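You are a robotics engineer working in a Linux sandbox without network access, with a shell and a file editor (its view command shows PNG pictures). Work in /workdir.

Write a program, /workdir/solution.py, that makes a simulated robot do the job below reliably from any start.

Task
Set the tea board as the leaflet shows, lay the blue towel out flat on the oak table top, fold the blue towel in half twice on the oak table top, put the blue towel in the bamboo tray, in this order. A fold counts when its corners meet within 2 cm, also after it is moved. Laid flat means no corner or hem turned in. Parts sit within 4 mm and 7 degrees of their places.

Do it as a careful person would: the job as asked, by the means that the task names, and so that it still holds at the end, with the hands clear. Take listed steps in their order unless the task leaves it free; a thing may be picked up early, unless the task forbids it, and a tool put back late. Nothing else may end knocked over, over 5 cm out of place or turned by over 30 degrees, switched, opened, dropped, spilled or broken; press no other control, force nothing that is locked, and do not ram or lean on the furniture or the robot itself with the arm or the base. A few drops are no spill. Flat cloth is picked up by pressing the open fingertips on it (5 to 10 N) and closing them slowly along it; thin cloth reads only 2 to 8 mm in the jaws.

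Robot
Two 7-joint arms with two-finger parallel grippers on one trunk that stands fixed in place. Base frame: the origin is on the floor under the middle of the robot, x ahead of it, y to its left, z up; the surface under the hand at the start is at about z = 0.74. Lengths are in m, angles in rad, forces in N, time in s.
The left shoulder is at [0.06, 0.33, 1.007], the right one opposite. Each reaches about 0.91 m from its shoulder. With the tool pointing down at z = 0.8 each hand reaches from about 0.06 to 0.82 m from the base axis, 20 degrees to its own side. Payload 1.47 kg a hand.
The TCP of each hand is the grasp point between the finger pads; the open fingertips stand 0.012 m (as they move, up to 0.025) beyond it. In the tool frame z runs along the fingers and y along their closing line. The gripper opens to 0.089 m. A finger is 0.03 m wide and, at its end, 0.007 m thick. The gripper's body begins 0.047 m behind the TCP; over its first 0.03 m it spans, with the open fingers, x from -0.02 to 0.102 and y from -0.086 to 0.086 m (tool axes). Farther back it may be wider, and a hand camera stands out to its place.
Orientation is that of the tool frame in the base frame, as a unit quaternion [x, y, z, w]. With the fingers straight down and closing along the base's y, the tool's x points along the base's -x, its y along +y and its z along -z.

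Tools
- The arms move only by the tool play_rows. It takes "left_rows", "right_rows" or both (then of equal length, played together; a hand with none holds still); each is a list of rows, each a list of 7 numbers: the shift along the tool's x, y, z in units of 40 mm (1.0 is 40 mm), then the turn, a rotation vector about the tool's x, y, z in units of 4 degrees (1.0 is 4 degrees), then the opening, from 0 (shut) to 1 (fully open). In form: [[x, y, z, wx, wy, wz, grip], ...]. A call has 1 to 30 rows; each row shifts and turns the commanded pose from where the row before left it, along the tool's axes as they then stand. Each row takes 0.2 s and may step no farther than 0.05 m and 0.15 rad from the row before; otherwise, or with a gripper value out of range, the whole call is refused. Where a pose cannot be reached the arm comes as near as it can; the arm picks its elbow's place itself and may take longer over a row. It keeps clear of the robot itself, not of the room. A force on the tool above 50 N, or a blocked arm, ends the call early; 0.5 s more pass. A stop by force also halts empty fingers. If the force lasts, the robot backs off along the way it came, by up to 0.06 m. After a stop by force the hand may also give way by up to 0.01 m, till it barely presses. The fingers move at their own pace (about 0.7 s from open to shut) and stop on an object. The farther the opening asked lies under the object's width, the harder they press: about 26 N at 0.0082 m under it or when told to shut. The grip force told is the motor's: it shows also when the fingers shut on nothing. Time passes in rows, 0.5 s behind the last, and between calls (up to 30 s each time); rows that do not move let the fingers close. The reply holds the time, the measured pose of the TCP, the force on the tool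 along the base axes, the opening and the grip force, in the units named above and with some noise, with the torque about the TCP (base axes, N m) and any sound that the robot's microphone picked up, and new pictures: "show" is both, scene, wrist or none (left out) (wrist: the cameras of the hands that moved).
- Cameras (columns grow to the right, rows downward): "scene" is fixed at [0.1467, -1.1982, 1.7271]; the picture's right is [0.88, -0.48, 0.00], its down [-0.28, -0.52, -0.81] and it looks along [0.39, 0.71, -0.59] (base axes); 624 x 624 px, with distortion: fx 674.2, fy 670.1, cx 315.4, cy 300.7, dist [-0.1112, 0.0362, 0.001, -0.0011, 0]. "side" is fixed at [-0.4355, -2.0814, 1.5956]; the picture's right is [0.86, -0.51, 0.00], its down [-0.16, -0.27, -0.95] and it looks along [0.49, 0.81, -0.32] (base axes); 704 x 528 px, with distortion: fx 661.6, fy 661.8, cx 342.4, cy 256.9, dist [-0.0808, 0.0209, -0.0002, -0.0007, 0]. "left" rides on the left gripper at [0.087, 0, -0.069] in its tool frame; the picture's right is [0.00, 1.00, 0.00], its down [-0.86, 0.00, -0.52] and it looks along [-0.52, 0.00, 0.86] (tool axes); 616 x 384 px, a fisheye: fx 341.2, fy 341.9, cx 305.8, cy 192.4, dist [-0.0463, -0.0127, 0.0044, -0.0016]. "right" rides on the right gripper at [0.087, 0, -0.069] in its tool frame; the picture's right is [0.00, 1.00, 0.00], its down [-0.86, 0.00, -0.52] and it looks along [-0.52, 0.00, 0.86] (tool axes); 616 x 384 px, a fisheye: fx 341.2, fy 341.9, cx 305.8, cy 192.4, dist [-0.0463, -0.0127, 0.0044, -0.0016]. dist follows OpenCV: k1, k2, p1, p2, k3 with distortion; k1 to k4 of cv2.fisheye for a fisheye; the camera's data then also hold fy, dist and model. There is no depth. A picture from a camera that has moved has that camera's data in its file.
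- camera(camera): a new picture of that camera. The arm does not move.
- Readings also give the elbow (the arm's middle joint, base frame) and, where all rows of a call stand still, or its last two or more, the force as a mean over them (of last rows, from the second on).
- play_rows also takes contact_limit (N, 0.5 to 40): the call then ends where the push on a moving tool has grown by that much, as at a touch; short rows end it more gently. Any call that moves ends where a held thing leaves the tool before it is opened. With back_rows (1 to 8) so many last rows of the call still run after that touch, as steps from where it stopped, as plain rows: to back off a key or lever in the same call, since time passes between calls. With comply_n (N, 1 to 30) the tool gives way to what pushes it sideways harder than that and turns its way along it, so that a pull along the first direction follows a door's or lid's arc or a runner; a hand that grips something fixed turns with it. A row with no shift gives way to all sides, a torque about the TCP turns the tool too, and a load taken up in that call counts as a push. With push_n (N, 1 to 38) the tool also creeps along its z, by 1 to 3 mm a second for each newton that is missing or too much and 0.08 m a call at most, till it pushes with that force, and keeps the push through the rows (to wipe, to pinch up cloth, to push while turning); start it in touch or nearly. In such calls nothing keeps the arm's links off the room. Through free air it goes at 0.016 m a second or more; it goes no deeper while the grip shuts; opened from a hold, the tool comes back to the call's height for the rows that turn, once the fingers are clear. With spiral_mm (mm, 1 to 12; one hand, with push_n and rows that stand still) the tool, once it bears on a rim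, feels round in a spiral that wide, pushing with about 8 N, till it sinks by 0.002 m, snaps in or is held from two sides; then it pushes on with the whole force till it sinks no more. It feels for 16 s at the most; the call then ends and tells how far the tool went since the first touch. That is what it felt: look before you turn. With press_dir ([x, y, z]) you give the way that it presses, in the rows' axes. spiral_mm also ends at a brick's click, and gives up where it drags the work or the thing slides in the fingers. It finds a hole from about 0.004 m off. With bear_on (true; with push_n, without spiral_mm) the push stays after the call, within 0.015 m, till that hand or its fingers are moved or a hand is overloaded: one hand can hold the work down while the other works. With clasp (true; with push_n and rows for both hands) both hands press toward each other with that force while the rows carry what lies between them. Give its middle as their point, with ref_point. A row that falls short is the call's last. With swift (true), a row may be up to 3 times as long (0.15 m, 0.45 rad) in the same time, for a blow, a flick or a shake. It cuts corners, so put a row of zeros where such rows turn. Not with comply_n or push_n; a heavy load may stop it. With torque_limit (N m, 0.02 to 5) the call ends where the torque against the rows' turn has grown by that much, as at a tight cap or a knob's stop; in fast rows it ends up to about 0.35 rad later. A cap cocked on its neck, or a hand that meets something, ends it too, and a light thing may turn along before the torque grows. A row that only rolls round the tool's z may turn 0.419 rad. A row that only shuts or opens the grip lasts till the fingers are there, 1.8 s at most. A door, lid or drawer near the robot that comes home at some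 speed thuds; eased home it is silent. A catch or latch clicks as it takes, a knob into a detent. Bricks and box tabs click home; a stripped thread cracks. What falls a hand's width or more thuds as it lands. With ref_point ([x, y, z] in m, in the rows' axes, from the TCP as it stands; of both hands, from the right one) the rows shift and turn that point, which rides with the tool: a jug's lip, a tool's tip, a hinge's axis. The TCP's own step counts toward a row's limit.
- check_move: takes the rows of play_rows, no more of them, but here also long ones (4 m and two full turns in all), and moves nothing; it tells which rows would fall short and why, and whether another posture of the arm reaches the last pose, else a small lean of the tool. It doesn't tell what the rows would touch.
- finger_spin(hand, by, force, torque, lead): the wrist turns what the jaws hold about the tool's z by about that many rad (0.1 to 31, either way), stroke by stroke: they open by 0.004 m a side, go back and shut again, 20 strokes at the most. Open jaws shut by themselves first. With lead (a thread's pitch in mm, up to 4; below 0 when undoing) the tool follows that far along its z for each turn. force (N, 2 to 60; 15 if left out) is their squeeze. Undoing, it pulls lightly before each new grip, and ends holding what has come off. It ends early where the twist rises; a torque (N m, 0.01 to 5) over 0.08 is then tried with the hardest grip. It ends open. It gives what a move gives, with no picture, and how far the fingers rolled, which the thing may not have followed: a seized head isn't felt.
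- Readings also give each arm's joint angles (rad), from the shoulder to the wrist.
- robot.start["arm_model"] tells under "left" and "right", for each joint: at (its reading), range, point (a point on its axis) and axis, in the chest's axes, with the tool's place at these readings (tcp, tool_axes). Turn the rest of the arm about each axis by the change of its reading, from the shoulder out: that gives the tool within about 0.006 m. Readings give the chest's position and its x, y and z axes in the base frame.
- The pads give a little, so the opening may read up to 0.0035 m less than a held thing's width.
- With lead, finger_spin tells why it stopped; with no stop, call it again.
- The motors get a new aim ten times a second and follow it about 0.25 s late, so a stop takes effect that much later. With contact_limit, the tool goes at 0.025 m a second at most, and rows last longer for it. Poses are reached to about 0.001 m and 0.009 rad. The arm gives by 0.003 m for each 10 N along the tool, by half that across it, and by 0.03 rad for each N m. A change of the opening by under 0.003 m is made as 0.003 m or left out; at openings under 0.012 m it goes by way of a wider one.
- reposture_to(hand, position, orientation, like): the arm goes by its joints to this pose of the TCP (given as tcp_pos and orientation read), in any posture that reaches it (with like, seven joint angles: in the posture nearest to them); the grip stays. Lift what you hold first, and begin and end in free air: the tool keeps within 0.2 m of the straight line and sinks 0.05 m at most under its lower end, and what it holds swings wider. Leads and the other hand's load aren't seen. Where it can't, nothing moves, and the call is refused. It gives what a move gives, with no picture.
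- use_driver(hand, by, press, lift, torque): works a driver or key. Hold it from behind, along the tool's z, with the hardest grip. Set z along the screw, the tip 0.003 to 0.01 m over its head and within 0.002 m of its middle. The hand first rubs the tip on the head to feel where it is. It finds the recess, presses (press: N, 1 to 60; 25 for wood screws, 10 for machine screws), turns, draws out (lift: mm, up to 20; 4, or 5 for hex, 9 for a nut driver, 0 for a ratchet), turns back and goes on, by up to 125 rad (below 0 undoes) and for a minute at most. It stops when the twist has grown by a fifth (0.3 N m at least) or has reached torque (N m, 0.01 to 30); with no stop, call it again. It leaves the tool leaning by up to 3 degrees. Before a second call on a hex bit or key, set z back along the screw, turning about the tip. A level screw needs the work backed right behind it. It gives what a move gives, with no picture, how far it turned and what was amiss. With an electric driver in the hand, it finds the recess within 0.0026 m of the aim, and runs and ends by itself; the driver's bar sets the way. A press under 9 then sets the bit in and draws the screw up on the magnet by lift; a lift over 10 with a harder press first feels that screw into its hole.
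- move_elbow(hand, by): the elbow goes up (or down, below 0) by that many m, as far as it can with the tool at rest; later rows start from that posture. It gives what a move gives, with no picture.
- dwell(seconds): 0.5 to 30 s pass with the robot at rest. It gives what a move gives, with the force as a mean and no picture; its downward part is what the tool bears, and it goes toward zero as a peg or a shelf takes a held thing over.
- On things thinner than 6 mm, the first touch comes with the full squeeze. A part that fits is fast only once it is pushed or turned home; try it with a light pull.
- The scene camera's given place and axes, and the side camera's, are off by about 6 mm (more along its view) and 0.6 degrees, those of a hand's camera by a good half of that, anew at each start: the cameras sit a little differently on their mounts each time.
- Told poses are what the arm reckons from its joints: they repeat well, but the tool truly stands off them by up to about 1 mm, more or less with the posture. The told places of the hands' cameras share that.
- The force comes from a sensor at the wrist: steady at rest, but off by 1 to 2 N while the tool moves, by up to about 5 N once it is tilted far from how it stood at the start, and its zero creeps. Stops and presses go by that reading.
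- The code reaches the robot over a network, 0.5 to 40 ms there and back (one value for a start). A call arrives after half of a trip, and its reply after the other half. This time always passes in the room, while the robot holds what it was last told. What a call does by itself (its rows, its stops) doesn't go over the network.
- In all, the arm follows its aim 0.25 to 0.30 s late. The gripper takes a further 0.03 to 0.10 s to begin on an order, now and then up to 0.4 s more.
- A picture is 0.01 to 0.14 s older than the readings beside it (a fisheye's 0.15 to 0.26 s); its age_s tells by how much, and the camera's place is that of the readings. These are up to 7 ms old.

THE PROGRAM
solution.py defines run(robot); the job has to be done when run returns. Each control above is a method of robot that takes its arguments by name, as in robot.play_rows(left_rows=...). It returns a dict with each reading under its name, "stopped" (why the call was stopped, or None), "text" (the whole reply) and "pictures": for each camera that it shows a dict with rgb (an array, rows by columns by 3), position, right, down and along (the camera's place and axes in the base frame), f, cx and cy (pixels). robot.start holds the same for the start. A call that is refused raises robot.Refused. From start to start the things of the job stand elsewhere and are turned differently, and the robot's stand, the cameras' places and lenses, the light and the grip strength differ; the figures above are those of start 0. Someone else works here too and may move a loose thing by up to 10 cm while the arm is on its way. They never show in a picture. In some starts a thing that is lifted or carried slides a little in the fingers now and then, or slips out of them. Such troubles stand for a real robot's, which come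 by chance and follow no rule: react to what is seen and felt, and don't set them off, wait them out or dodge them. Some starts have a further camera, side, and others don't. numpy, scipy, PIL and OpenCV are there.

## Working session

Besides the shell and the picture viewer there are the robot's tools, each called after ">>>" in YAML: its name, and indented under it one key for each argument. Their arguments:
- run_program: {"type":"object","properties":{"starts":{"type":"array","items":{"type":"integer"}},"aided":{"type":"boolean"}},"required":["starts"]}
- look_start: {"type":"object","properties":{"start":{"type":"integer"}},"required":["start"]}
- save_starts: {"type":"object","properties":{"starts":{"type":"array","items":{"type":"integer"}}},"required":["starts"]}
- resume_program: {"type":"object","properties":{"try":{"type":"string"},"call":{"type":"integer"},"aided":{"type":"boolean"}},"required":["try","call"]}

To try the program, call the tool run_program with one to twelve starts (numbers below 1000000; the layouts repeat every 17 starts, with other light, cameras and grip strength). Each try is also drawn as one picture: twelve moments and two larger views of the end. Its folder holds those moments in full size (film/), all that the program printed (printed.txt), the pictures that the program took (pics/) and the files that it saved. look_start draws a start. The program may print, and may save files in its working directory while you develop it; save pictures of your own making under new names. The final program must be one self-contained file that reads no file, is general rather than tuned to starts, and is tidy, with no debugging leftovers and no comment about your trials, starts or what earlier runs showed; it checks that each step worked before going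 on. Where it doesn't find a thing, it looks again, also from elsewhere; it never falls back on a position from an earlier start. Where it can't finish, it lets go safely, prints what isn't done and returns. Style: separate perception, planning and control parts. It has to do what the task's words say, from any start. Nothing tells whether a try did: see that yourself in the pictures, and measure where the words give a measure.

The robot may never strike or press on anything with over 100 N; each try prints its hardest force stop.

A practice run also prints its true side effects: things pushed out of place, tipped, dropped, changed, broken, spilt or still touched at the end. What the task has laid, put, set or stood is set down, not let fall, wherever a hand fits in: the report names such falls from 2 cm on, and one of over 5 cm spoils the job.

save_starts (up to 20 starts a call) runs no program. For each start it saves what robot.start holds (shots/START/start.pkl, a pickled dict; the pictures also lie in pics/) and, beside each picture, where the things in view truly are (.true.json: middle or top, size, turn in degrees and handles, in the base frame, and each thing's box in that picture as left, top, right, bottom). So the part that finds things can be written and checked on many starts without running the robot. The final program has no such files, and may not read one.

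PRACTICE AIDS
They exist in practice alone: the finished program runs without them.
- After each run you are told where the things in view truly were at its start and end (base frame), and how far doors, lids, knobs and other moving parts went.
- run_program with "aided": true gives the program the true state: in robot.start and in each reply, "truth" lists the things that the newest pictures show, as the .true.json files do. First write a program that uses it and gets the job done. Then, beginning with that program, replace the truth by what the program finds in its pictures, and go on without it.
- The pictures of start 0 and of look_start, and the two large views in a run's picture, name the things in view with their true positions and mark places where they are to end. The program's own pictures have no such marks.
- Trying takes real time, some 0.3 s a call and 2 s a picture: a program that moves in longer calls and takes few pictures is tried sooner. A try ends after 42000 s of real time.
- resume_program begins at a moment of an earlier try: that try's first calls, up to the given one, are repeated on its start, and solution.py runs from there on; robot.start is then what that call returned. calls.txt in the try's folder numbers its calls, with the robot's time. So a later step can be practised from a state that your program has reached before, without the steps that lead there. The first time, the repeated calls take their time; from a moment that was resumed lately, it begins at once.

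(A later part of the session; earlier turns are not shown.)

View /tmp/a.png

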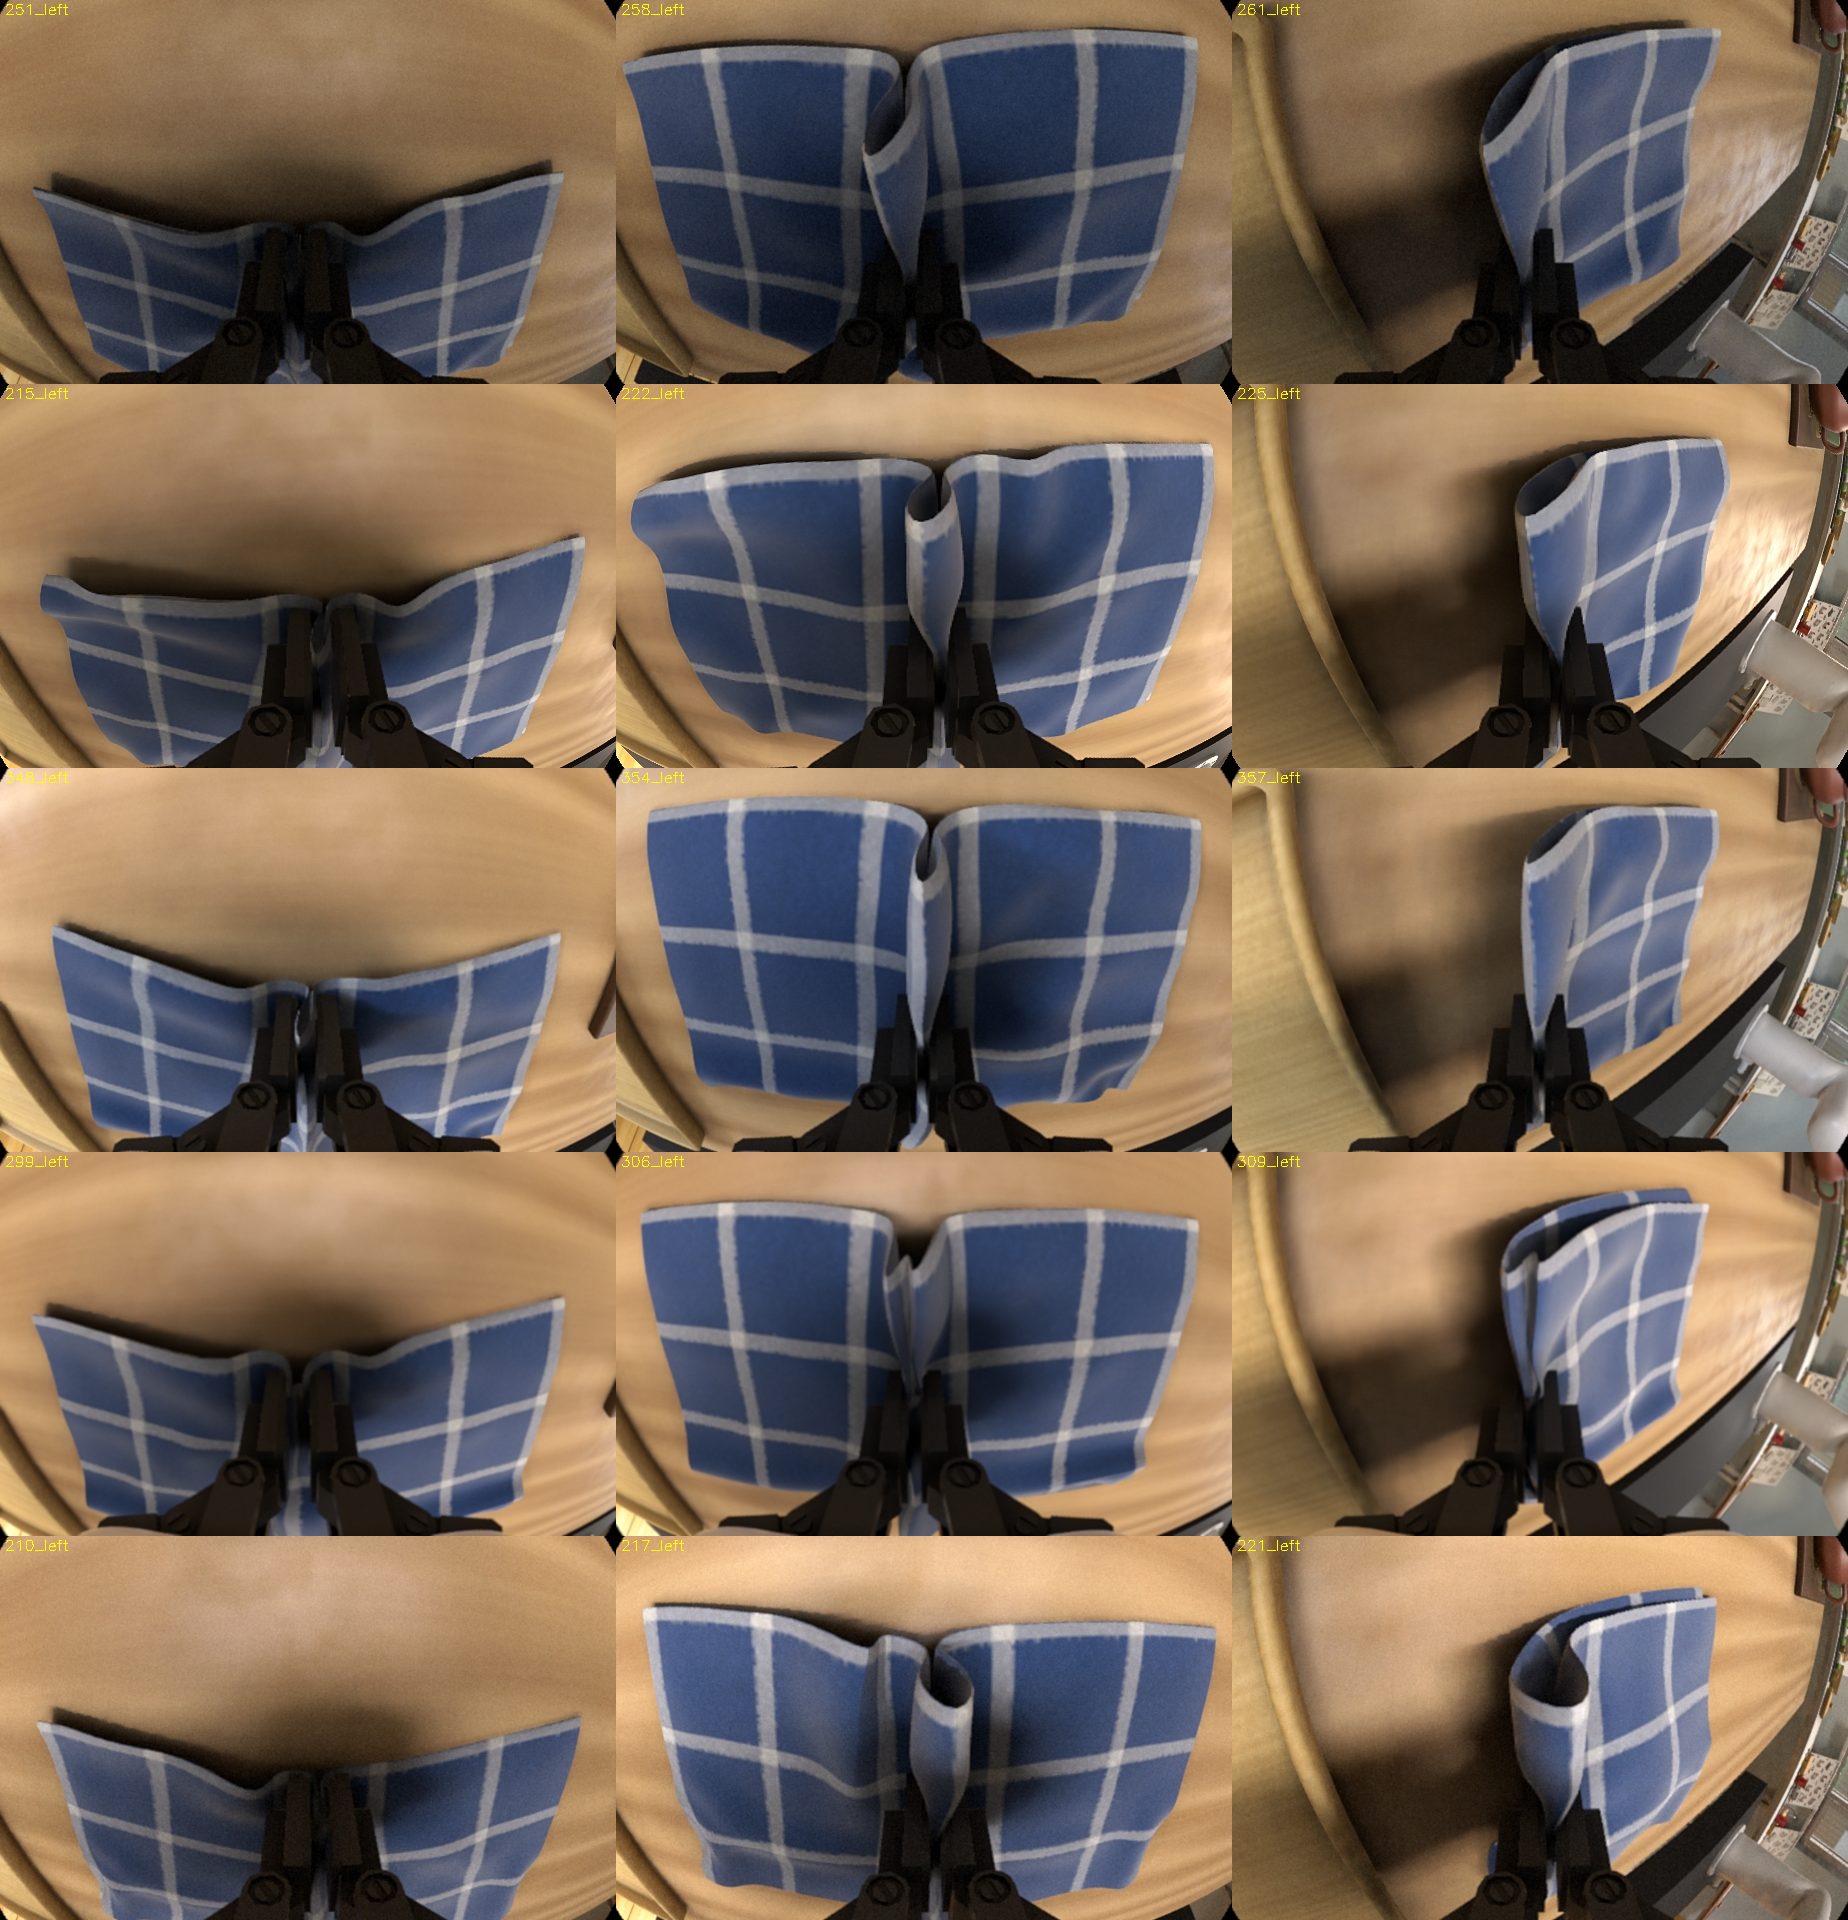

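```bash
cd /workdir; ls -la rep old; wc -l rep/*.py; sed -n 1,120p rep/rep.py 2>/dev/null | head -150
```

```text
old:
total 16
drwxr-xr-x  4 agent agent 4096 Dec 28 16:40 .
drwxr-xr-x 10 agent agent 4096 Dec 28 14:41 ..
drwxr-xr-x  2 agent agent 4096 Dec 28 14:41 parts_028
drwxr-xr-x  2 agent agent 4096 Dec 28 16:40 parts_029

rep:
total 12
drwxr-xr-x  2 agent agent 4096 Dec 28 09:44 .
drwxr-xr-x 10 agent agent 4096 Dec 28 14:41 ..
-rw-r--r--  1 agent agent 2966 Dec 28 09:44 rep.py
29 rep/rep.py
"""My own rough stand-in of a towel and a pair of fingers, to think about pinches."""
import mujoco, numpy as np, time, cv2
N, SIDE, R = 21, 0.295, 0.001
def build(young=0, mu_t=0.6, mu_c=0.6, mu_f=1.2, dt=0.002, solver='CG', hands=1, cone='elliptic', it=60, mass=0.03):
    h = SIDE / (N - 1)
    el = f'<elasticity young="{young}" poisson="0" thickness="0.002" elastic2d="bend"/>' if young else ''
    hand = lambda k: f'''<body name="h{k}" pos="0 0 0" gravcomp="1">
      <joint name="x{k}" type="slide" axis="1 0 0"/><joint name="y{k}" type="slide" axis="0 1 0"/><joint name="z{k}" type="slide" axis="0 0 1"/>
      <joint name="w{k}" type="hinge" axis="0 0 1"/><joint name="t{k}" type="hinge" axis="1 0 0"/>
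      <inertial pos="0 0 0" mass="0.5" diaginertia=".002 .002 .002"/>
      <body gravcomp="1"><joint name="a{k}" type="slide" axis="0 1 0" armature="0.3"/><geom type="box" size=".015 .0035 .022" pos="0 .0035 .022" mass=".03" friction="{mu_f}" contype="2" conaffinity="1" priority="2" solref="0.005 1"/></body>
      <body gravcomp="1"><joint name="b{k}" type="slide" axis="0 -1 0" armature="0.3"/><geom type="box" size=".015 .0035 .022" pos="0 -.0035 .022" mass=".03" friction="{mu_f}" contype="2" conaffinity="1" priority="2" solref="0.005 1"/></body></body>'''
    act = lambda k: f'''<position joint="x{k}" kp="6600" kv="120"/><position joint="y{k}" kp="6600" kv="120"/><position joint="z{k}" kp="3300" kv="90"/>
      <position joint="w{k}" kp="33" kv=".5"/><position joint="t{k}" kp="33" kv=".5"/><position joint="a{k}" kp="12000" kv="150" forcerange="-52 52"/>'''
    xml = f'''<mujoco><option timestep="{dt}" solver="{solver}" iterations="{it}" tolerance="1e-7" cone="{cone}" impratio="{5 if cone == 'elliptic' else 1}" integrator="implicitfast" jacobian="sparse"/><size memory="200M"/>
    <worldbody><geom type="plane" size="1 1 .1" friction="{mu_t}" priority="1" solref="0.005 1"/>
    <flexcomp name="c" type="grid" count="{N} {N} 1" spacing="{h} {h} {h}" pos="0 0 {R}" radius="{R}" dim="2" mass="{mass}">
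      <edge equality="true" solref="0.004 1" solimp="0.99 0.999 0.001"/><contact friction="{mu_c}" selfcollide="auto" internal="false" solref="0.005 1" solimp="0.99 0.999 0.001" condim="3"/>{el}</flexcomp>
    {''.join(hand(k) for k in range(hands))}</worldbody>
    <equality>{''.join(f'<joint joint1="a{k}" joint2="b{k}" solref="0.004 1"/>' for k in range(hands))}</equality>
    <actuator>{''.join(act(k) for k in range(hands))}</actuator></mujoco>'''
    m = mujoco.MjModel.from_xml_string(xml); m.dof_damping[:3 * N * N] = 1e-4
    return m, mujoco.MjData(m)
if __name__ == '__main__':
    for solver in ('CG', 'Newton'):
        m, d = build(solver=solver); d.ctrl[:] = [0, 0, .05, 0, 0, .03]; d.qpos[-7:] = [0, 0, .05, 0, 0, .03, .03]
        t = time.time()
        for _ in range(50): mujoco.mj_step(m, d)
        print(solver, (time.time() - t) / 50, d.ncon, d.nefc, d.flexvert_xpos[:, 2].min(), d.flexvert_xpos[:, 2].max())
```

```bash
cd /workdir; cat parts/70_tea.py
```

```text
# ---------------------------------------------------------------- the job: the tea set

class TeaSet:
    """As the leaflet shows: the teapot in the big ring, with its spout to the left when seen
    from it toward the cups; then the infuser in it, the lid on that, and a cup in each small ring."""

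    HAND = "right"
    LOOKOUTS = ((0.41, 0.02), (0.41, -0.36), (0.3, -0.2), (0.33, 0.1), (0.48, -0.52), (0.55, -0.15))
    FOOT_OVER_BOARD = {POT: 0.0, INFUSER: 0.028, LID: 0.059, CUP: 0.0}
    SEATED = 0.0025         # a part that stops higher than this over its seat has landed on an edge
    TRIES = 6

    def __init__(self, station):
        self.station, self.arms = station, station.arms
        self.board = None
        self.loose, self.placed = [], []
        self.towel = np.zeros((0, 3))

    def run(self):
        for hand in SHOULDER:
            self.arms.reposture(hand, self.station.home(hand))
        self.survey(self.calibrate())
        for kind in (POT, INFUSER, LID):
            self.set_part(kind, POT_SEAT)
        for seat in sorted(CUP_SEATS, key=lambda seat: -self.board.point(seat)[0]):
            self.set_part(CUP, seat)

    # -- finding things

    def lookout(self, index):
        place = at(self.LOOKOUTS[index], self.station.z)
        pose = looking_at(place, 0.43, allowed_yaw(self.HAND, place, 0.0), 0.42)
        return self.station.look_from(self.HAND, pose, MAX_OPENING)

    def find_board(self):
        views = []
        for index in range(len(self.LOOKOUTS)):
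            views.append(self.lookout(index))
            found = [find_board(view, self.station.z, MAP_LOW, MAP_HIGH) for view in views[-2:] if index > 0]
            if any(found):
                self.board = max(filter(None, found), key=lambda board: board.quality)
                return views
        raise Unfinished("the tea board was not found")

    def calibrate(self):
        """Looks at the board from all round, to learn how the camera sits on the hand.
        Returns the views from the lookouts."""
        for _ in range(3):
            far = self.find_board()
            middle = self.board.point((0, 0))
            stands = ((allowed_yaw(self.HAND, middle, 0.0), 0.27, 0.0), (-1.57, 0.24, 0.3), (-3.14, 0.3, 0.6), (-4.6, 0.24, 0.1))
            near = [self.station.look_from(self.HAND, looking_at(middle, distance, yaw, tilt), ceiling=0.12)
                    for yaw, distance, tilt in stands]
            mount, board = calibrate(near + far[-2:], self.board)
            if all(fit_board([view], board).quality > 0.55 for view in near):
                self.station.mounts[self.HAND], self.board = mount, board
                for view in far:
                    view.remount(mount)
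                return far
        raise Unfinished("the tea board could not be measured")

    def survey(self, views=()):
        """Finds the loose parts afresh, from more places as long as some are missing."""
        views, self.loose = list(views), []
        for index in range(len(self.LOOKOUTS)):
            if index >= len(views):
                views.append(self.lookout(index))
                self.follow_board(views[index])
            self.station.table.add(views[index], self.station.z)
            self.station.table.add_under(board_points(self.board))
            self.note_parts(views[index])
            if index > 0 and not any(self.missing(kind) for kind in self.FOOT_OVER_BOARD):
                break
        self.towel = towel_points(views, self.station.z)
        self.station.table.add_under(np.vstack([self.towel] + [body_points(thing) for thing in self.loose]))
        for pot in (thing for thing in self.loose if thing.kind is POT):
            pot.spout, _ = find_spout(views, pot.foot)

    def missing(self, kind, among=None):
        among = self.loose + self.placed if among is None else among
        return (4 if kind is CUP else 1) - sum(thing.kind is kind for thing in among)

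    def note_parts(self, view):
        """Adds what the view shows to the loose parts; of two at one place, the clearer is kept."""
        surface = ndimage.binary_dilation(self.station.table.surface(), np.ones((9, 9)))
        things = list(self.loose)
        for kind in (kind for kind in self.FOOT_OVER_BOARD if self.missing(kind, self.placed)):
            for thing in find_parts(view, kind, self.station.z, MAP_LOW, MAP_HIGH, 6):
                if self.over_board(thing.foot):
                    top = view.slide_to(thing.foot + kind.height * UP, self.station.z + BOARD_TOP + kind.height)
                    thing = fit_part(view, kind, top - kind.height * UP)
                if surface[map_cells(thing.foot)]:
                    thing.quality += 0.3 * (kind is POT) - 0.3 * norm(thing.foot[:2] - view.place[:2])
                    things.append(thing)
        self.loose = []
        for thing in sorted(things, key=lambda thing: -thing.quality):
            apart = all(norm((thing.foot - other.foot)[:2]) > 0.6 * (thing.kind.radius + other.kind.radius)
                        for other in self.loose + self.placed)
            if apart and self.missing(thing.kind):
                self.loose.append(thing)

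    def over_board(self, place):
        return bool(np.all(abs(turned(place[:2] - self.board.middle[:2], -self.board.yaw)) < BOARD_SIZE / 2))

    def free_rings(self, but=None):
        """The rings that nothing hides, leaving out the one at the place but."""
        hidden = [thing.foot for thing in self.placed] + ([] if but is None else [but])
        return [ring for ring in RINGS if all(norm((self.board.point(ring[0]) - h)[:2]) > 0.02 for h in hidden)]

    def follow_board(self, view, but=None):
        """Measures the board anew, and tells if it has been moved; what stands on it has gone along."""
        rings = self.free_rings(but)
        here = fit_board([view], self.board, rings)
        found = here if here.quality > 0.45 else find_board(view, self.station.z, MAP_LOW, MAP_HIGH, rings)
        if found is None or (found is not here and found.quality < here.quality + 0.2):
            return False
        found.yaw = self.board.yaw + wrap(found.yaw - self.board.yaw, math.pi)
        shift = max(norm(found.point(seat) - self.board.point(seat)) for seat, _, _ in RINGS)
        print("   board", round(shift * 1000, 1), round(found.quality, 2))
        if norm(view.place - found.middle) > 0.3 and shift < 0.012:
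            return False
        for thing in self.placed:
            local = turned(thing.foot[:2] - self.board.middle[:2], -self.board.yaw)
            thing.foot = at(found.point(local), thing.foot[2])
            thing.spout += found.yaw - self.board.yaw
        self.board = found
        return shift > 0.005

    def clutter(self, but=None):
        things = [body_points(thing) for thing in self.loose + self.placed if thing is not but]
        return np.vstack(things + [board_points(self.board), self.towel, self.station.table.backdrop(self.station.z)])

    def seat_of(self, kind, local):
        if kind in (INFUSER, LID):
            return at(self.placed[-1].foot, self.board.point(local)[2] + self.FOOT_OVER_BOARD[kind])
        return self.board.point(local)

    def hover(self, thing, yaw):
        back = 0.04 * heading(yaw) if thing.kind is POT else np.zeros(2)
        pose = Pose(thing.foot + at(-back, thing.kind.height + 0.06), yaw)
        return self.station.look_from(self.HAND, pose, approach_opening(thing.kind), ceiling=0.15)

    def refind(self, thing, view, least=0.45):
        """Measures a part anew, if it is still near where it was."""
        found = fit_part(view, thing.kind, thing.foot)
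        if found.quality < least:
            near = find_parts(view, thing.kind, thing.foot[2], thing.foot[:2] - 0.12, thing.foot[:2] + 0.12)
            others = [other for other in self.loose + self.placed if other is not thing and other.kind is thing.kind]
            near = [t for t in near if all(norm((t.foot - other.foot)[:2]) > 0.025 for other in others)]
            found = min(near, key=lambda t: norm(t.foot - thing.foot), default=None)
        thing.quality = found.quality if found else 0.0
        if found:
            thing.foot = found.foot
        return found is not None

    def measure_pot(self, pot):
        """Tells the spout from the handle, from the side."""
        for _ in range(3):
            low, high = yaw_range(self.HAND, pot.foot)
            yaws = [yaw for yaw in wrap(pot.spout) + math.pi * np.arange(-2.5, 2) if low <= yaw <= high]
            yaw = min(yaws, key=lambda yaw: abs(yaw - self.arms.pose(self.HAND).yaw))
            view = self.station.look_from(self.HAND, looking_at(pot.foot + 0.04 * UP, 0.22, yaw, -0.15), ceiling=0.15)
            if not self.refind(pot, view):
                return False
            pot.spout, margin = find_spout([view], pot.foot)
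            if margin > 0.08 and abs(wrap(pot.spout - yaw - math.pi / 2, math.pi)) < 0.7:
                return True
        return False

    # -- moving them

    def set_part(self, kind, local):
        for _ in range(self.TRIES):
            things = [thing for thing in self.loose if thing.kind is kind]
            if things:
                thing = min(things, key=lambda thing: norm(thing.foot - self.board.point(local)))
                if self.take_and_set(thing, local):
                    self.loose.remove(thing)
                    self.placed.append(thing)
                    return
                if thing.quality > 0:
                    continue
            self.survey()
        raise Unfinished(f"the {kind.name} is not in its place")

    def take_and_set(self, thing, local):
        """One try. If it fails, thing.quality tells whether the thing's place is still known."""
        kind = thing.kind
        if kind is POT and not self.measure_pot(thing):
            return False
        take, put = plan_grip(self.HAND, thing, self.seat_of(kind, local), self.board.yaw + math.pi / 2,
                              self.clutter(but=thing), self.arms.pose(self.HAND).yaw)
        before = thing.foot
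        if not self.refind(thing, self.hover(thing, take)) or norm(thing.foot - before) > 0.012:
            return False
        if not self.grip(thing, take):
            return False
        origin, gap = thing.foot, self.deliver(thing, local, put)
        if gap is None and self.holds(kind) and self.carry(thing, origin, take):
            self.lower(holding(kind, origin, take))
        self.let_go(kind)
        thing.quality = 0.0
        return gap is not None and self.is_seated(thing, local, sure=gap < self.SEATED)

    def grip(self, thing, yaw):
        kind = thing.kind
        pose = holding(kind, thing.foot, yaw)
        over = pose.shifted(UP * (kind.height - kind.grip_height + 0.004))
        if self.arms.go(self.HAND, over.at_height(self.arms.pose(self.HAND).p[2]), over, rest=1, speed=0.15):
            self.arms.go(self.HAND, pose, speed=0.025, contact_limit=7)
        if norm(self.arms.pose(self.HAND).p - pose.p) < 0.004:
            self.arms.jaws({self.HAND: max(0.0, kind.grip_width - 0.012)})
            if self.holds(kind):
                return True
        self.let_go(kind)
        return False

    def holds(self, kind):
        return abs(self.arms.opening(self.HAND) - kind.grip_width + 0.001) < 0.005

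    def deliver(self, thing, local, yaw):
        """Carries a held part to its seat, also if that has moved, and lowers it there.
        Returns how far above the seat it stopped, or None."""
        kind, start = thing.kind, self.arms.pose(self.HAND)
        spout_offset, in_hand = thing.spout - start.yaw, start.p[2] - thing.foot[2]
        for _ in range(3):
            if kind is POT:
                yaw += wrap(self.board.yaw + math.pi / 2 - spout_offset - yaw)
            if not self.carry(thing, self.seat_of(kind, local), yaw):
                return None
            if self.follow_board(self.station.view(self.HAND), but=thing.foot):
                continue
            thing.foot, thing.spout = self.seat_of(kind, local), yaw + spout_offset
            fingers_on_pot = 0.008 if kind is INFUSER else 0.0
            gap = self.feel_into_seat(Pose(thing.foot + (in_hand + fingers_on_pot) * UP, yaw))
            return gap if self.holds(kind) else None
        return None

    def carry(self, thing, seat, yaw):
        """Brings a held part to just over a seat; False if it did not get there."""
        kind, start = thing.kind, self.arms.pose(self.HAND)
        clutter, in_hand = self.clutter(but=thing), holding(kind, np.zeros(3), yaw).p
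        radius = 0.08 if kind is POT else max(kind.radius, kind.grip_width / 2 + 0.013) + 0.007
        end = seat + (0.052 if kind is INFUSER else 0.024) * UP
        way = plan_carry(start.p - in_hand, end, radius, clutter, self.station.table.surface())
        lengths = np.cumsum([1e-6] + [norm((b - a)[:2]) + 1e-6 for a, b in zip(way, way[1:])])
        poses = [holding(kind, foot, start.yaw + share * (yaw - start.yaw))
                 for foot, share in zip(way, (lengths - lengths[0]) / (lengths[-1] - lengths[0]))]
        poses = keep_clear(poses, kind.grip_width, clutter) + [holding(kind, end, yaw)]
        arrived = self.arms.go(self.HAND, *poses, speed=0.16, rest=2)
        thing.foot = self.arms.pose(self.HAND).p - in_hand
        return arrived and self.holds(kind)

    def lower(self, goal, over=0.0):
        """Lowers the hand until its load touches; returns how far above the goal that was."""
        here = self.arms.pose(self.HAND)
        over = goal.at_height(max(here.p[2], goal.p[2] + over))
        self.arms.go(self.HAND, here.at_height(over.p[2]), over, rest=1, speed=0.05)
        self.arms.go(self.HAND, goal.shifted(-0.005 * UP), speed=0.015, contact_limit=3)
        print("   lower: ended", np.round((self.arms.pose(self.HAND).p - goal.p) * 1000, 1))
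        return self.arms.pose(self.HAND).p[2] - goal.p[2]

    def feel_into_seat(self, goal):
        """Lowers a part; if it lands on an edge, tries a little to each side."""
        tries = [(self.lower(goal), goal)]
        for side in spokes(4):
            if tries[-1][0] < self.SEATED:
                break
            beside = goal.shifted(at(0.0016 * side, 0.0))
            tries.append((self.lower(beside, tries[-1][0] + 0.002), beside))
        gap, best = min(tries, key=lambda tried: tried[0])
        return gap if best is tries[-1][1] else self.lower(best, tries[-1][0] + 0.002)

    def let_go(self, kind):
        self.arms.jaws({self.HAND: approach_opening(kind)})
        here = self.arms.pose(self.HAND)
        self.arms.go(self.HAND, here.shifted(UP * (kind.height - kind.grip_height + 0.01)), speed=0.1)

    def is_seated(self, thing, local, sure):
        """Looks at a part that was set down; unless it was felt to sit, the picture has to be clear."""
        view = self.hover(thing, self.arms.pose(self.HAND).yaw)
        self.follow_board(view, but=thing.foot)
        seat = self.seat_of(thing.kind, local)
        if not self.refind(thing, view, 0.25 if sure else 0.45):
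            return False
        print("   seated:", thing.kind.name, np.round((thing.foot - seat) * 1000, 1), round(thing.quality, 2))
        miss = norm((thing.foot - seat)[:2])
        return miss < 0.004 if sure else miss < 0.002 and thing.quality > 0.8
```

```bash
cd /workdir; cat parts/22_tea_sight.py
```

```text
# ---------------------------------------------------------------- perception: the tea set

def soft(x, width):
    return np.clip(0.5 + x / (2 * width), 0.0, 1.0)


def is_green(t):
    return soft(-0.2 - t[..., 1] + 0.5 * t[..., 2], 0.06)


def is_clay(t):
    return soft(t[..., 1] - 0.135, 0.04)


def is_grey(t):
    return soft(-0.1 - t[..., 1], 0.03) * soft(-0.17 - t[..., 2], 0.04) * (1 - is_green(t)) * (1 - is_blue(t))


def is_blue(t):
    return soft(-0.47 - t[..., 2], 0.05)


def is_dark_wood(t):
    return soft(-0.35 - t[..., 0], 0.15) * soft(t[..., 1] - 0.015, 0.025) * soft(-0.02 - t[..., 2], 0.03)


def is_oak(t):
    return soft(0.085 - abs(t[..., 1] - 0.01), 0.02) * soft(t[..., 2] + 0.11, 0.03) * soft(t[..., 0] + 0.9, 0.1)


@dataclass(frozen=True, eq=False)
class Kind:
    """A round part. Rims are (radius, height, change of tone outward); bands are
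    (inner radius, outer radius, colour test, weight) at the first rim's height."""
    name: str
    radius: float
    height: float
    rims: tuple
    bands: tuple
    grip_width: float
    grip_height: float      # of the fingertips, over the part's foot


LIGHTER, DARKER = (1.0, 0.0, 0.0), (-1.0, 0.0, 0.0)
POT = Kind("teapot", 0.043, 0.064, ((0.0241, 0.064, LIGHTER),),
           ((0.0, 0.036, is_clay, 1.0), (0.0, 0.02, lambda t: soft(-1.05 - t[..., 0], 0.3), 0.3)), 0.086, 0.012)
INFUSER = Kind("infuser", 0.030, 0.038, ((0.0297, 0.038, (0.0, 1.5, 1.5)), (0.0214, 0.038, LIGHTER)),
               ((0.02, 0.028, is_grey, 1.0), (0.033, 0.037, is_grey, -0.8)), 0.059, 0.029)
LID = Kind("lid", 0.029, 0.032, ((0.0294, 0.0085, (0.3, -2.5, 1.0)),),
           ((0.0, 0.026, is_clay, 1.0), (0.034, 0.039, is_clay, -0.8)), 0.014, 0.019)
CUP = Kind("cup", 0.024, 0.041, ((0.0207, 0.041, LIGHTER),),
           ((0.0, 0.021, is_green, 1.0), (0.03, 0.034, is_green, -0.5)), 0.048, 0.017)

BOARD_SIZE = np.array([0.259, 0.155])
BOARD_TOP, RING_TOP = 0.012, 0.017
POT_SEAT = np.array([-0.0685, 0.0])
CUP_SEATS = np.array([[0.0225, -0.0364], [0.0225, 0.0364], [0.089, -0.0364], [0.089, 0.0364]])
RINGS = [(POT_SEAT, 0.0317, 0.0376)] + [(seat, 0.0169, 0.023) for seat in CUP_SEATS]


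@dataclass(eq=False)
class Thing:
    kind: Kind
    foot: np.ndarray        # the middle of its underside
    quality: float = 0.0
    spout: float = 0.0      # the teapot's only: the way that it points


@dataclass
class Board:
    middle: np.ndarray      # on the table
    yaw: float              # from the teapot's seat toward the cups' seats
    quality: float = 0.0

    def point(self, local, height=BOARD_TOP):
        return at(self.middle[:2] + turned(local, self.yaw), self.middle[2] + height)


def spokes(count):
    angles = np.arange(count) * 2 * math.pi / count
    return np.stack([np.cos(angles), np.sin(angles)], -1)


def plane_grid(low, high, step):
    xs, ys = np.arange(low[0], high[0], step), np.arange(low[1], high[1], step)
    return np.stack(np.meshgrid(xs, ys, indexing="ij"), -1)


def part_outline(kind, foot, count=48):
    """Points on a part's rims, their outward normals and the changes of tone across them."""
    out = spokes(count)
    return (np.vstack([foot + at(out * radius, z) for radius, z, _ in kind.rims]),
            np.vstack([at(out, 0.0)] * len(kind.rims)),
            np.vstack([np.tile(change, (count, 1)) for _, _, change in kind.rims]))


def board_outline(board, eye, rings=RINGS):
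    """Like part_outline; a wall that faces the eye ends at its foot, any other at its top."""
    pieces = []
    for seat, inner, outer in rings:
        out = spokes(32)
        pieces.append((seat + out * inner, -out, BOARD_TOP, RING_TOP, DARKER))
        pieces.append((seat + out * outer, out, BOARD_TOP, RING_TOP, DARKER))
    for out in spokes(4):
        along = np.linspace(-0.45, 0.45, 20)[:, None] * left_of(out)
        pieces.append(((out / 2 + along) * BOARD_SIZE, np.tile(out, (20, 1)), 0.0, BOARD_TOP, LIGHTER))
    points, normals, changes = [], [], []
    for local, out, low, high, change in pieces:
        rim, normal = board.point(local, high), at(turned(out, board.yaw), 0.0)
        rim[np.sum((eye - rim) * normal, 1) > 0, 2] -= high - low
        points.append(rim)
        normals.append(normal)
        changes.append(np.tile(change, (len(rim), 1)))
    return np.vstack(points), np.vstack(normals), np.vstack(changes)


def find_edges(view, outline, reach):
    """The sharpest fitting edge along each normal: which points have one, its pixel, the
    normal in the picture, and how many points are in view."""
    points, normals, changes = outline
    across = view.project(points + normals * 0.001) - view.project(points - normals * 0.001)
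    step = 0.002 * 0.5 / max(np.median(np.linalg.norm(across, axis=1)), 0.2)
    count = int(reach / step) + 4
    offsets = np.arange(-count, count + 1) * step
    tones, seen = view.sample(points[:, None] + normals[:, None] * offsets[:, None])
    level = np.einsum("nkc,nc->nk", tones, changes)
    slope = (level[:, 4:] - level[:, :-4]) * (seen[:, 4:] & seen[:, :-4])
    best = np.argmax(slope[:, 1:-1], 1) + 1
    a, b, c = (slope[np.arange(len(best)), best + k] for k in (-1, 0, 1))
    shift = offsets[best + 2] + step * np.clip((a - c) / np.minimum(2 * (a - 2 * b + c), -1e-6), -0.5, 0.5)
    in_view = seen[:, count - 3:count + 4].all(1)
    found = np.flatnonzero(in_view & (b > 0.06) & (b >= a) & (b >= c))
    pixels = view.project(points + normals * shift[:, None])
    tangents = np.cross(UP, normals) * 0.001
    along = view.project(points + tangents) - view.project(points - tangents)
    across = np.stack([along[:, 1], -along[:, 0]], -1) / np.linalg.norm(along, axis=1)[:, None]
    return found, pixels[found], across[found], int(in_view.sum())


def fit_outline(views, outline_of, guess, spread, reaches=(0.005, 0.002)):
    """Fits the values behind outline_of(values, view) to the edges in the views. spread is how
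    far each may stray from the guess. Returns them, and the share of the outline that fits."""
    guess, spread = np.asarray(guess, float), np.asarray(spread, float)
    values, steps, quality = guess, np.zeros(len(guess)), 0.0
    for reach in reaches:
        edges = [find_edges(view, outline_of(values, view), reach) for view in views]

        def misses(trial):
            parts = []
            for view, (found, pixels, across, _) in zip(views, edges):
                points = outline_of(trial, view)[0][found]
                parts.append(np.sum((view.project(points) - pixels) * across, 1))
            return np.concatenate(parts)

        if sum(len(e[0]) for e in edges) < 12:
            return guess, 0.0
        steps = optimize.least_squares(lambda s: np.append(misses(guess + s * spread), 0.3 * s), steps,
                                       loss="cauchy", f_scale=0.6, max_nfev=15, xtol=1e-3, ftol=1e-3).x
        values = guess + steps * spread
        whole = len(views) * len(outline_of(values, views[0])[0])
        distance = min(norm(outline_of(values, view)[0].mean(0) - view.place) for view in views)
        leeway = max(1.3, 0.0008 * views[0].focal[0] / distance)
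        quality = np.sum(abs(misses(values)) < leeway) / max(sum(e[3] for e in edges), 0.45 * whole)
    return values, float(quality)


def fit_part(view, kind, foot, spread=(0.01, 0.01, 0.0), reaches=(0.005, 0.002)):
    """The part's exact place near foot; spread is how unsure that is along each axis."""
    foot, quality = fit_outline([view], lambda foot, _: part_outline(kind, foot), foot, spread, reaches)
    inner, outer, has_colour, _ = kind.bands[0]
    band = np.linspace(inner, outer, 4)[:, None, None] * spokes(16)
    tones, seen = view.sample(foot + at(band, kind.rims[0][1]))
    coloured = seen.any() and has_colour(tones)[seen].mean() > 0.4
    return Thing(kind, foot, quality if coloured else 0.0)


def find_parts(view, kind, z, low, high, most=4):
    """Parts of a kind that stand at the height z within a rectangle, the clearest first."""
    step = 0.002
    grid = plane_grid(np.subtract(low, 0.04), np.add(high, 0.04), step)
    tones, seen = view.sample(at(grid, z + kind.rims[0][1]))
    radius = np.linalg.norm(plane_grid((-0.04, -0.04), (0.041, 0.041), step), axis=-1)
    score = np.zeros(seen.shape, np.float32)
    for inner, outer, test, weight in kind.bands:
        band = ((radius >= inner) & (radius <= outer)).astype(np.float32)
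        hits = cv2.filter2D((test(tones) * seen).astype(np.float32), -1, band / band.sum())
        score += weight * hits
    peaks = np.argwhere((score == ndimage.maximum_filter(score, 15)) & (score > 0.45))
    things = []
    for i, j in sorted(peaks, key=lambda ij: -score[tuple(ij)])[:most + 6]:
        thing = fit_part(view, kind, at(grid[i, j], z), reaches=(0.009, 0.005, 0.002))
        inside = np.all(thing.foot[:2] >= low) and np.all(thing.foot[:2] <= high)
        if inside and thing.quality > 0.62 and all(norm(thing.foot - t.foot) > 0.03 for t in things):
            things.append(thing)
    return sorted(things, key=lambda t: -t.quality)[:most]


SPOUT_LINE = np.array([[0.048, 0.030], [0.053, 0.034], [0.058, 0.039], [0.061, 0.044], [0.064, 0.050], [0.066, 0.054]])
HANDLE_LINE = np.array([[0.046, 0.049], [0.052, 0.050], [0.059, 0.049], [0.065, 0.044], [0.068, 0.036],
                        [0.066, 0.027], [0.059, 0.021], [0.052, 0.020]])


def find_spout(views, foot):
    """The way that the teapot's spout points, and by how much it beats the opposite way."""
    line = np.vstack([SPOUT_LINE, HANDLE_LINE * [-1, 1]])
    ways = spokes(360)
    points = foot + at(ways[:, None] * line[:, :1], np.broadcast_to(line[:, 1], (360, len(line))))
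    aside = at(np.stack([-ways[:, 1], ways[:, 0]], -1), 0.0)[:, None] * 0.008
    scores = np.zeros(360)
    for view in views:
        tones, seen = view.sample(points)
        redness = np.clip(tones[..., 1] - 0.3 * tones[..., 2], 0.05, 0.3) / 0.25
        sight = points - view.place
        beside = np.cross(sight / np.linalg.norm(sight, axis=-1, keepdims=True), foot + 0.032 * UP - points)
        weight = seen * (np.linalg.norm(beside, axis=-1) > 0.043)
        scores += np.sum((redness - 0.7) * weight, 1) / len(line)
    scores = ndimage.gaussian_filter1d(scores, 2, mode="wrap")
    best = int(np.argmax(scores))
    rival = max(scores[(best + k) % 360] for k in range(30, 331))
    return wrap(math.radians(best)), float(scores[best] - rival)


def fit_board(views, board, rings=RINGS, reaches=(0.004, 0.002)):
    def outline(values, view):
        return board_outline(Board(at(values[:2], board.middle[2]), values[2]), view.place, rings)

    values, quality = fit_outline(views, outline, (*board.middle[:2], board.yaw), (0.01, 0.01, 0.05), reaches)
    return Board(at(values[:2], board.middle[2]), values[2], quality)


def find_board(view, z, low, high, rings=RINGS):
    """The board within a rectangle, or None. Dark wood gives its outline, the rings its front."""
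    step = 0.003
    grid = plane_grid(np.subtract(low, 0.16), np.add(high, 0.16), step)
    tones, seen = view.sample(at(grid, z + BOARD_TOP))
    wood = ((is_dark_wood(tones) * (1 - is_clay(tones)) - 0.8 * is_oak(tones) - is_grey(tones)) * seen).astype(np.float32)
    patch = plane_grid((-0.159, -0.159), (0.16, 0.16), step)
    candidates = []
    for yaw in np.radians(np.arange(0, 180, 4)):
        beyond = np.max(abs(turned(patch, -yaw)) - BOARD_SIZE / 2, -1)
        kernel = (beyond < 0) * (1.0 + 2.0 * (beyond > -0.012)) - 3.0 * ((beyond > 0) & (beyond < 0.012))
        score = cv2.filter2D(wood, -1, kernel.astype(np.float32), borderType=cv2.BORDER_CONSTANT)
        i, j = np.unravel_index(np.argmax(score), score.shape)
        candidates.append((score[i, j], grid[i, j], yaw))
    _, middle, yaw = max(candidates, key=lambda c: c[0])
    boards = [fit_board([view], Board(at(middle, z), yaw + flip), rings, (0.008, 0.004, 0.002)) for flip in (0, math.pi)]
    best = max(boards, key=lambda b: b.quality)
    return best if best.quality > 0.55 else None


def calibrate(views, board):
    """The camera's true seat on its mount and the board's place, from views of it from all round."""
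    def outline(values, view):
        view.remount(values[3:])
        return board_outline(Board(at(values[:2], board.middle[2]), values[2]), view.place)

    spread = (0.01, 0.01, 0.05) + (0.003,) * 3 + (0.008,) * 3
    values, quality = fit_outline(views, outline, (*board.middle[:2], board.yaw, *np.zeros(6)), spread,
                                  (0.007, 0.005, 0.003, 0.002))
    return values[3:], Board(at(values[:2], board.middle[2]), values[2], quality)
```

```bash
cd /workdir/runs; cat 030_start980/log.txt; cut -c1-260 030_start980/trace.txt | tail -32
```

```text
   board 0.5 0.49
   lower: ended [0.6 0.5 0. ]
   board 0.5 0.69
   seated: teapot [0.8 0.7 0. ] 0.98

FAILED Unfinished('the infuser is not in its place')
real 326.08781814575195
64 camera pics/077_right.png hover/look_from/view
65 t=84.5 real=251 set_part/take_and_set/grip  | r [0.2401, -0.3335, 0.8374] F[-0.2, 0.4, 0.0] op0.0708 M[-0.06, -0.02, 0.0] ff0 q -0.3 -1.1 0.4 3.2 0.4 1.1 -0.5 !! right hand out of reach, approached as far as the arm can: row 2 (row 2: the arm would meet the
66 t=85.3 real=253 take_and_set/grip/raise_elbow  | r [0.24, -0.3335, 0.8373] F[-0.2, 0.2, -0.2] op0.0708 M[-0.03, -0.02, 0.0] ff0 q -0.3 -1.1 0.4 3.2 0.4 1.1 -0.5
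67 t=86.7 real=256 take_and_set/grip/_rejoin  | r [0.2407, -0.3335, 0.8372] F[-0.2, 0.2, 0.1] op0.0708 M[-0.02, -0.03, -0.01] ff0 q -0.3 -1.1 0.4 3.2 0.4 1.1 -0.5
68 t=87.7 real=258 set_part/take_and_set/grip  | r [0.2406, -0.3335, 0.8372] F[-0.5, 0.1, -0.1] op0.0708 M[-0.01, -0.07, -0.01] ff0 q -0.3 -1.1 0.4 3.2 0.4 1.1 -0.5 !! right hand out of reach, approached as far as the arm can: row 2 (row 2: the arm would meet 
69 t=88.5 real=261 take_and_set/grip/raise_elbow  | r [0.2406, -0.3335, 0.8372] F[-0.3, 0.0, 0.1] op0.0708 M[0.0, -0.04, -0.01] ff0 q -0.3 -1.1 0.4 3.2 0.4 1.1 -0.5
70 t=89.9 real=264 take_and_set/grip/_rejoin  | r [0.2395, -0.3335, 0.8371] F[-0.4, 0.1, 0.1] op0.0708 M[0.0, -0.06, 0.0] ff0 q -0.3 -1.1 0.4 3.2 0.4 1.1 -0.5
71 t=90.9 real=266 set_part/take_and_set/grip  | r [0.2405, -0.3336, 0.8372] F[-0.3, 0.0, 0.0] op0.0708 M[0.0, -0.04, 0.0] ff0 q -0.3 -1.1 0.4 3.2 0.4 1.1 -0.5 !! right hand out of reach, approached as far as the arm can: row 2 (row 2: the arm would meet the r
72 t=91.6 real=268 grip/let_go/jaws  | r [0.2404, -0.3336, 0.8371] F[-0.2, 0.0, -0.3] op0.0708 M[0.0, -0.01, 0.0] ff0 q -0.3 -1.1 0.4 3.2 0.4 1.1 -0.5
73 t=92.4 real=270 take_and_set/grip/let_go  | r [0.2403, -0.334, 0.8563] F[-0.3, 0.2, 0.0] op0.0708 M[-0.03, -0.05, 0.0] ff0 q -0.3 -1.1 0.4 3.1 0.4 1.2 -0.5
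74 t=93.6 real=273 hover/look_from/travel  | r [0.2393, -0.3339, 0.8383] F[-0.4, -0.2, -0.3] op0.0708 M[0.03, -0.05, 0.01] ff0 q -0.3 -1.1 0.4 3.2 0.4 1.1 -0.5
75 camera pics/090_right.png hover/look_from/view
76 t=94.7 real=279 set_part/take_and_set/grip  | r [0.24, -0.3338, 0.8381] F[-0.2, 0.2, 0.2] op0.0708 M[-0.03, -0.02, 0.0] ff0 q -0.3 -1.1 0.4 3.2 0.4 1.1 -0.5 !! right hand out of reach, approached as far as the arm can: row 2 (row 2: the arm would meet the r
77 t=95.5 real=281 take_and_set/grip/raise_elbow  | r [0.2401, -0.3338, 0.8382] F[-0.3, 0.0, -0.1] op0.0708 M[-0.01, -0.03, 0.0] ff0 q -0.3 -1.1 0.4 3.2 0.4 1.1 -0.5
78 t=96.9 real=284 take_and_set/grip/_rejoin  | r [0.2394, -0.3337, 0.8383] F[-0.2, 0.1, 0.1] op0.0708 M[-0.03, -0.02, 0.0] ff0 q -0.3 -1.1 0.4 3.2 0.4 1.1 -0.5
79 t=97.6 real=286 set_part/take_and_set/grip  | r [0.2394, -0.3336, 0.8383] F[-0.3, 0.1, 0.0] op0.0708 M[-0.02, -0.03, 0.0] ff0 q -0.3 -1.1 0.4 3.2 0.4 1.1 -0.5 !! right hand out of reach, approached as far as the arm can: row 1 (row 1: the arm would meet the
80 t=98.5 real=288 take_and_set/grip/raise_elbow  | r [0.2394, -0.3336, 0.8384] F[-0.3, 0.0, 0.1] op0.0708 M[0.0, -0.03, 0.0] ff0 q -0.3 -1.1 0.4 3.2 0.4 1.1 -0.5
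81 t=99.8 real=291 take_and_set/grip/_rejoin  | r [0.2396, -0.3337, 0.8385] F[-0.2, 0.1, 0.2] op0.0708 M[-0.02, -0.02, -0.01] ff0 q -0.3 -1.1 0.4 3.2 0.4 1.1 -0.5
82 t=100.6 real=294 set_part/take_and_set/grip  | r [0.2392, -0.3336, 0.8371] F[-0.2, -0.2, 0.1] op0.0708 M[0.02, -0.02, -0.01] ff0 q -0.3 -1.1 0.4 3.2 0.4 1.1 -0.5 !! right hand out of reach, approached as far as the arm can: row 1 (row 1: the arm would meet 
83 t=101.4 real=296 grip/let_go/jaws  | r [0.2394, -0.3337, 0.8372] F[-0.3, 0.1, 0.0] op0.0708 M[-0.02, -0.04, -0.01] ff0 q -0.3 -1.1 0.4 3.2 0.4 1.1 -0.5
84 t=102.1 real=298 take_and_set/grip/let_go  | r [0.2397, -0.334, 0.8558] F[-0.1, 0.0, -0.1] op0.0708 M[0.0, 0.0, 0.0] ff0 q -0.3 -1.1 0.4 3.1 0.4 1.2 -0.5
85 t=103.4 real=301 hover/look_from/travel  | r [0.2391, -0.3337, 0.8383] F[-0.4, 0.0, 0.0] op0.0708 M[-0.01, -0.04, 0.0] ff0 q -0.3 -1.1 0.4 3.2 0.4 1.1 -0.5
86 camera pics/102_right.png hover/look_from/view
87 t=104.4 real=306 set_part/take_and_set/grip  | r [0.2402, -0.333, 0.8384] F[-0.3, -0.1, 0.0] op0.0708 M[0.01, -0.03, 0.0] ff0 q -0.3 -1.1 0.4 3.2 0.4 1.1 -0.5 !! right hand out of reach, approached as far as the arm can: row 2 (row 2: the arm would meet the
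88 t=105.3 real=308 take_and_set/grip/raise_elbow  | r [0.2402, -0.333, 0.8383] F[-0.5, 0.0, 0.2] op0.0708 M[-0.01, -0.06, 0.0] ff0 q -0.3 -1.1 0.4 3.2 0.4 1.1 -0.5
89 t=106.6 real=312 take_and_set/grip/_rejoin  | r [0.2402, -0.333, 0.8383] F[-0.3, 0.0, 0.1] op0.0708 M[0.0, -0.03, 0.0] ff0 q -0.3 -1.1 0.4 3.2 0.4 1.1 -0.5
90 t=107.4 real=314 set_part/take_and_set/grip  | r [0.2402, -0.333, 0.8383] F[-0.4, 0.0, 0.0] op0.0708 M[-0.01, -0.05, 0.0] ff0 q -0.3 -1.1 0.4 3.2 0.4 1.1 -0.5 !! right hand out of reach, approached as far as the arm can: row 1 (row 1: the arm would meet the
91 t=108.3 real=316 take_and_set/grip/raise_elbow  | r [0.2402, -0.333, 0.8383] F[-0.3, 0.1, 0.1] op0.0708 M[-0.02, -0.03, 0.0] ff0 q -0.3 -1.1 0.4 3.2 0.4 1.1 -0.5
92 t=109.6 real=319 take_and_set/grip/_rejoin  | r [0.2391, -0.3329, 0.8384] F[-0.3, -0.2, -0.1] op0.0708 M[0.02, -0.04, 0.0] ff0 q -0.3 -1.1 0.4 3.2 0.4 1.1 -0.5
93 t=110.4 real=321 set_part/take_and_set/grip  | r [0.2391, -0.3329, 0.8384] F[-0.1, -0.1, -0.2] op0.0708 M[0.01, 0.01, 0.0] ff0 q -0.3 -1.1 0.4 3.2 0.4 1.1 -0.5 !! right hand out of reach, approached as far as the arm can: row 1 (row 1: the arm would meet th
94 t=111.1 real=323 grip/let_go/jaws  | r [0.2391, -0.3329, 0.8384] F[-0.4, -0.2, -0.3] op0.0708 M[0.02, -0.04, 0.0] ff0 q -0.3 -1.1 0.4 3.2 0.4 1.1 -0.5
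95 t=111.9 real=326 take_and_set/grip/let_go  | r [0.2395, -0.3333, 0.8578] F[-0.2, 0.3, 0.1] op0.0708 M[-0.05, -0.04, 0.0] ff0 q -0.3 -1.2 0.4 3.1 0.4 1.2 -0.5
```

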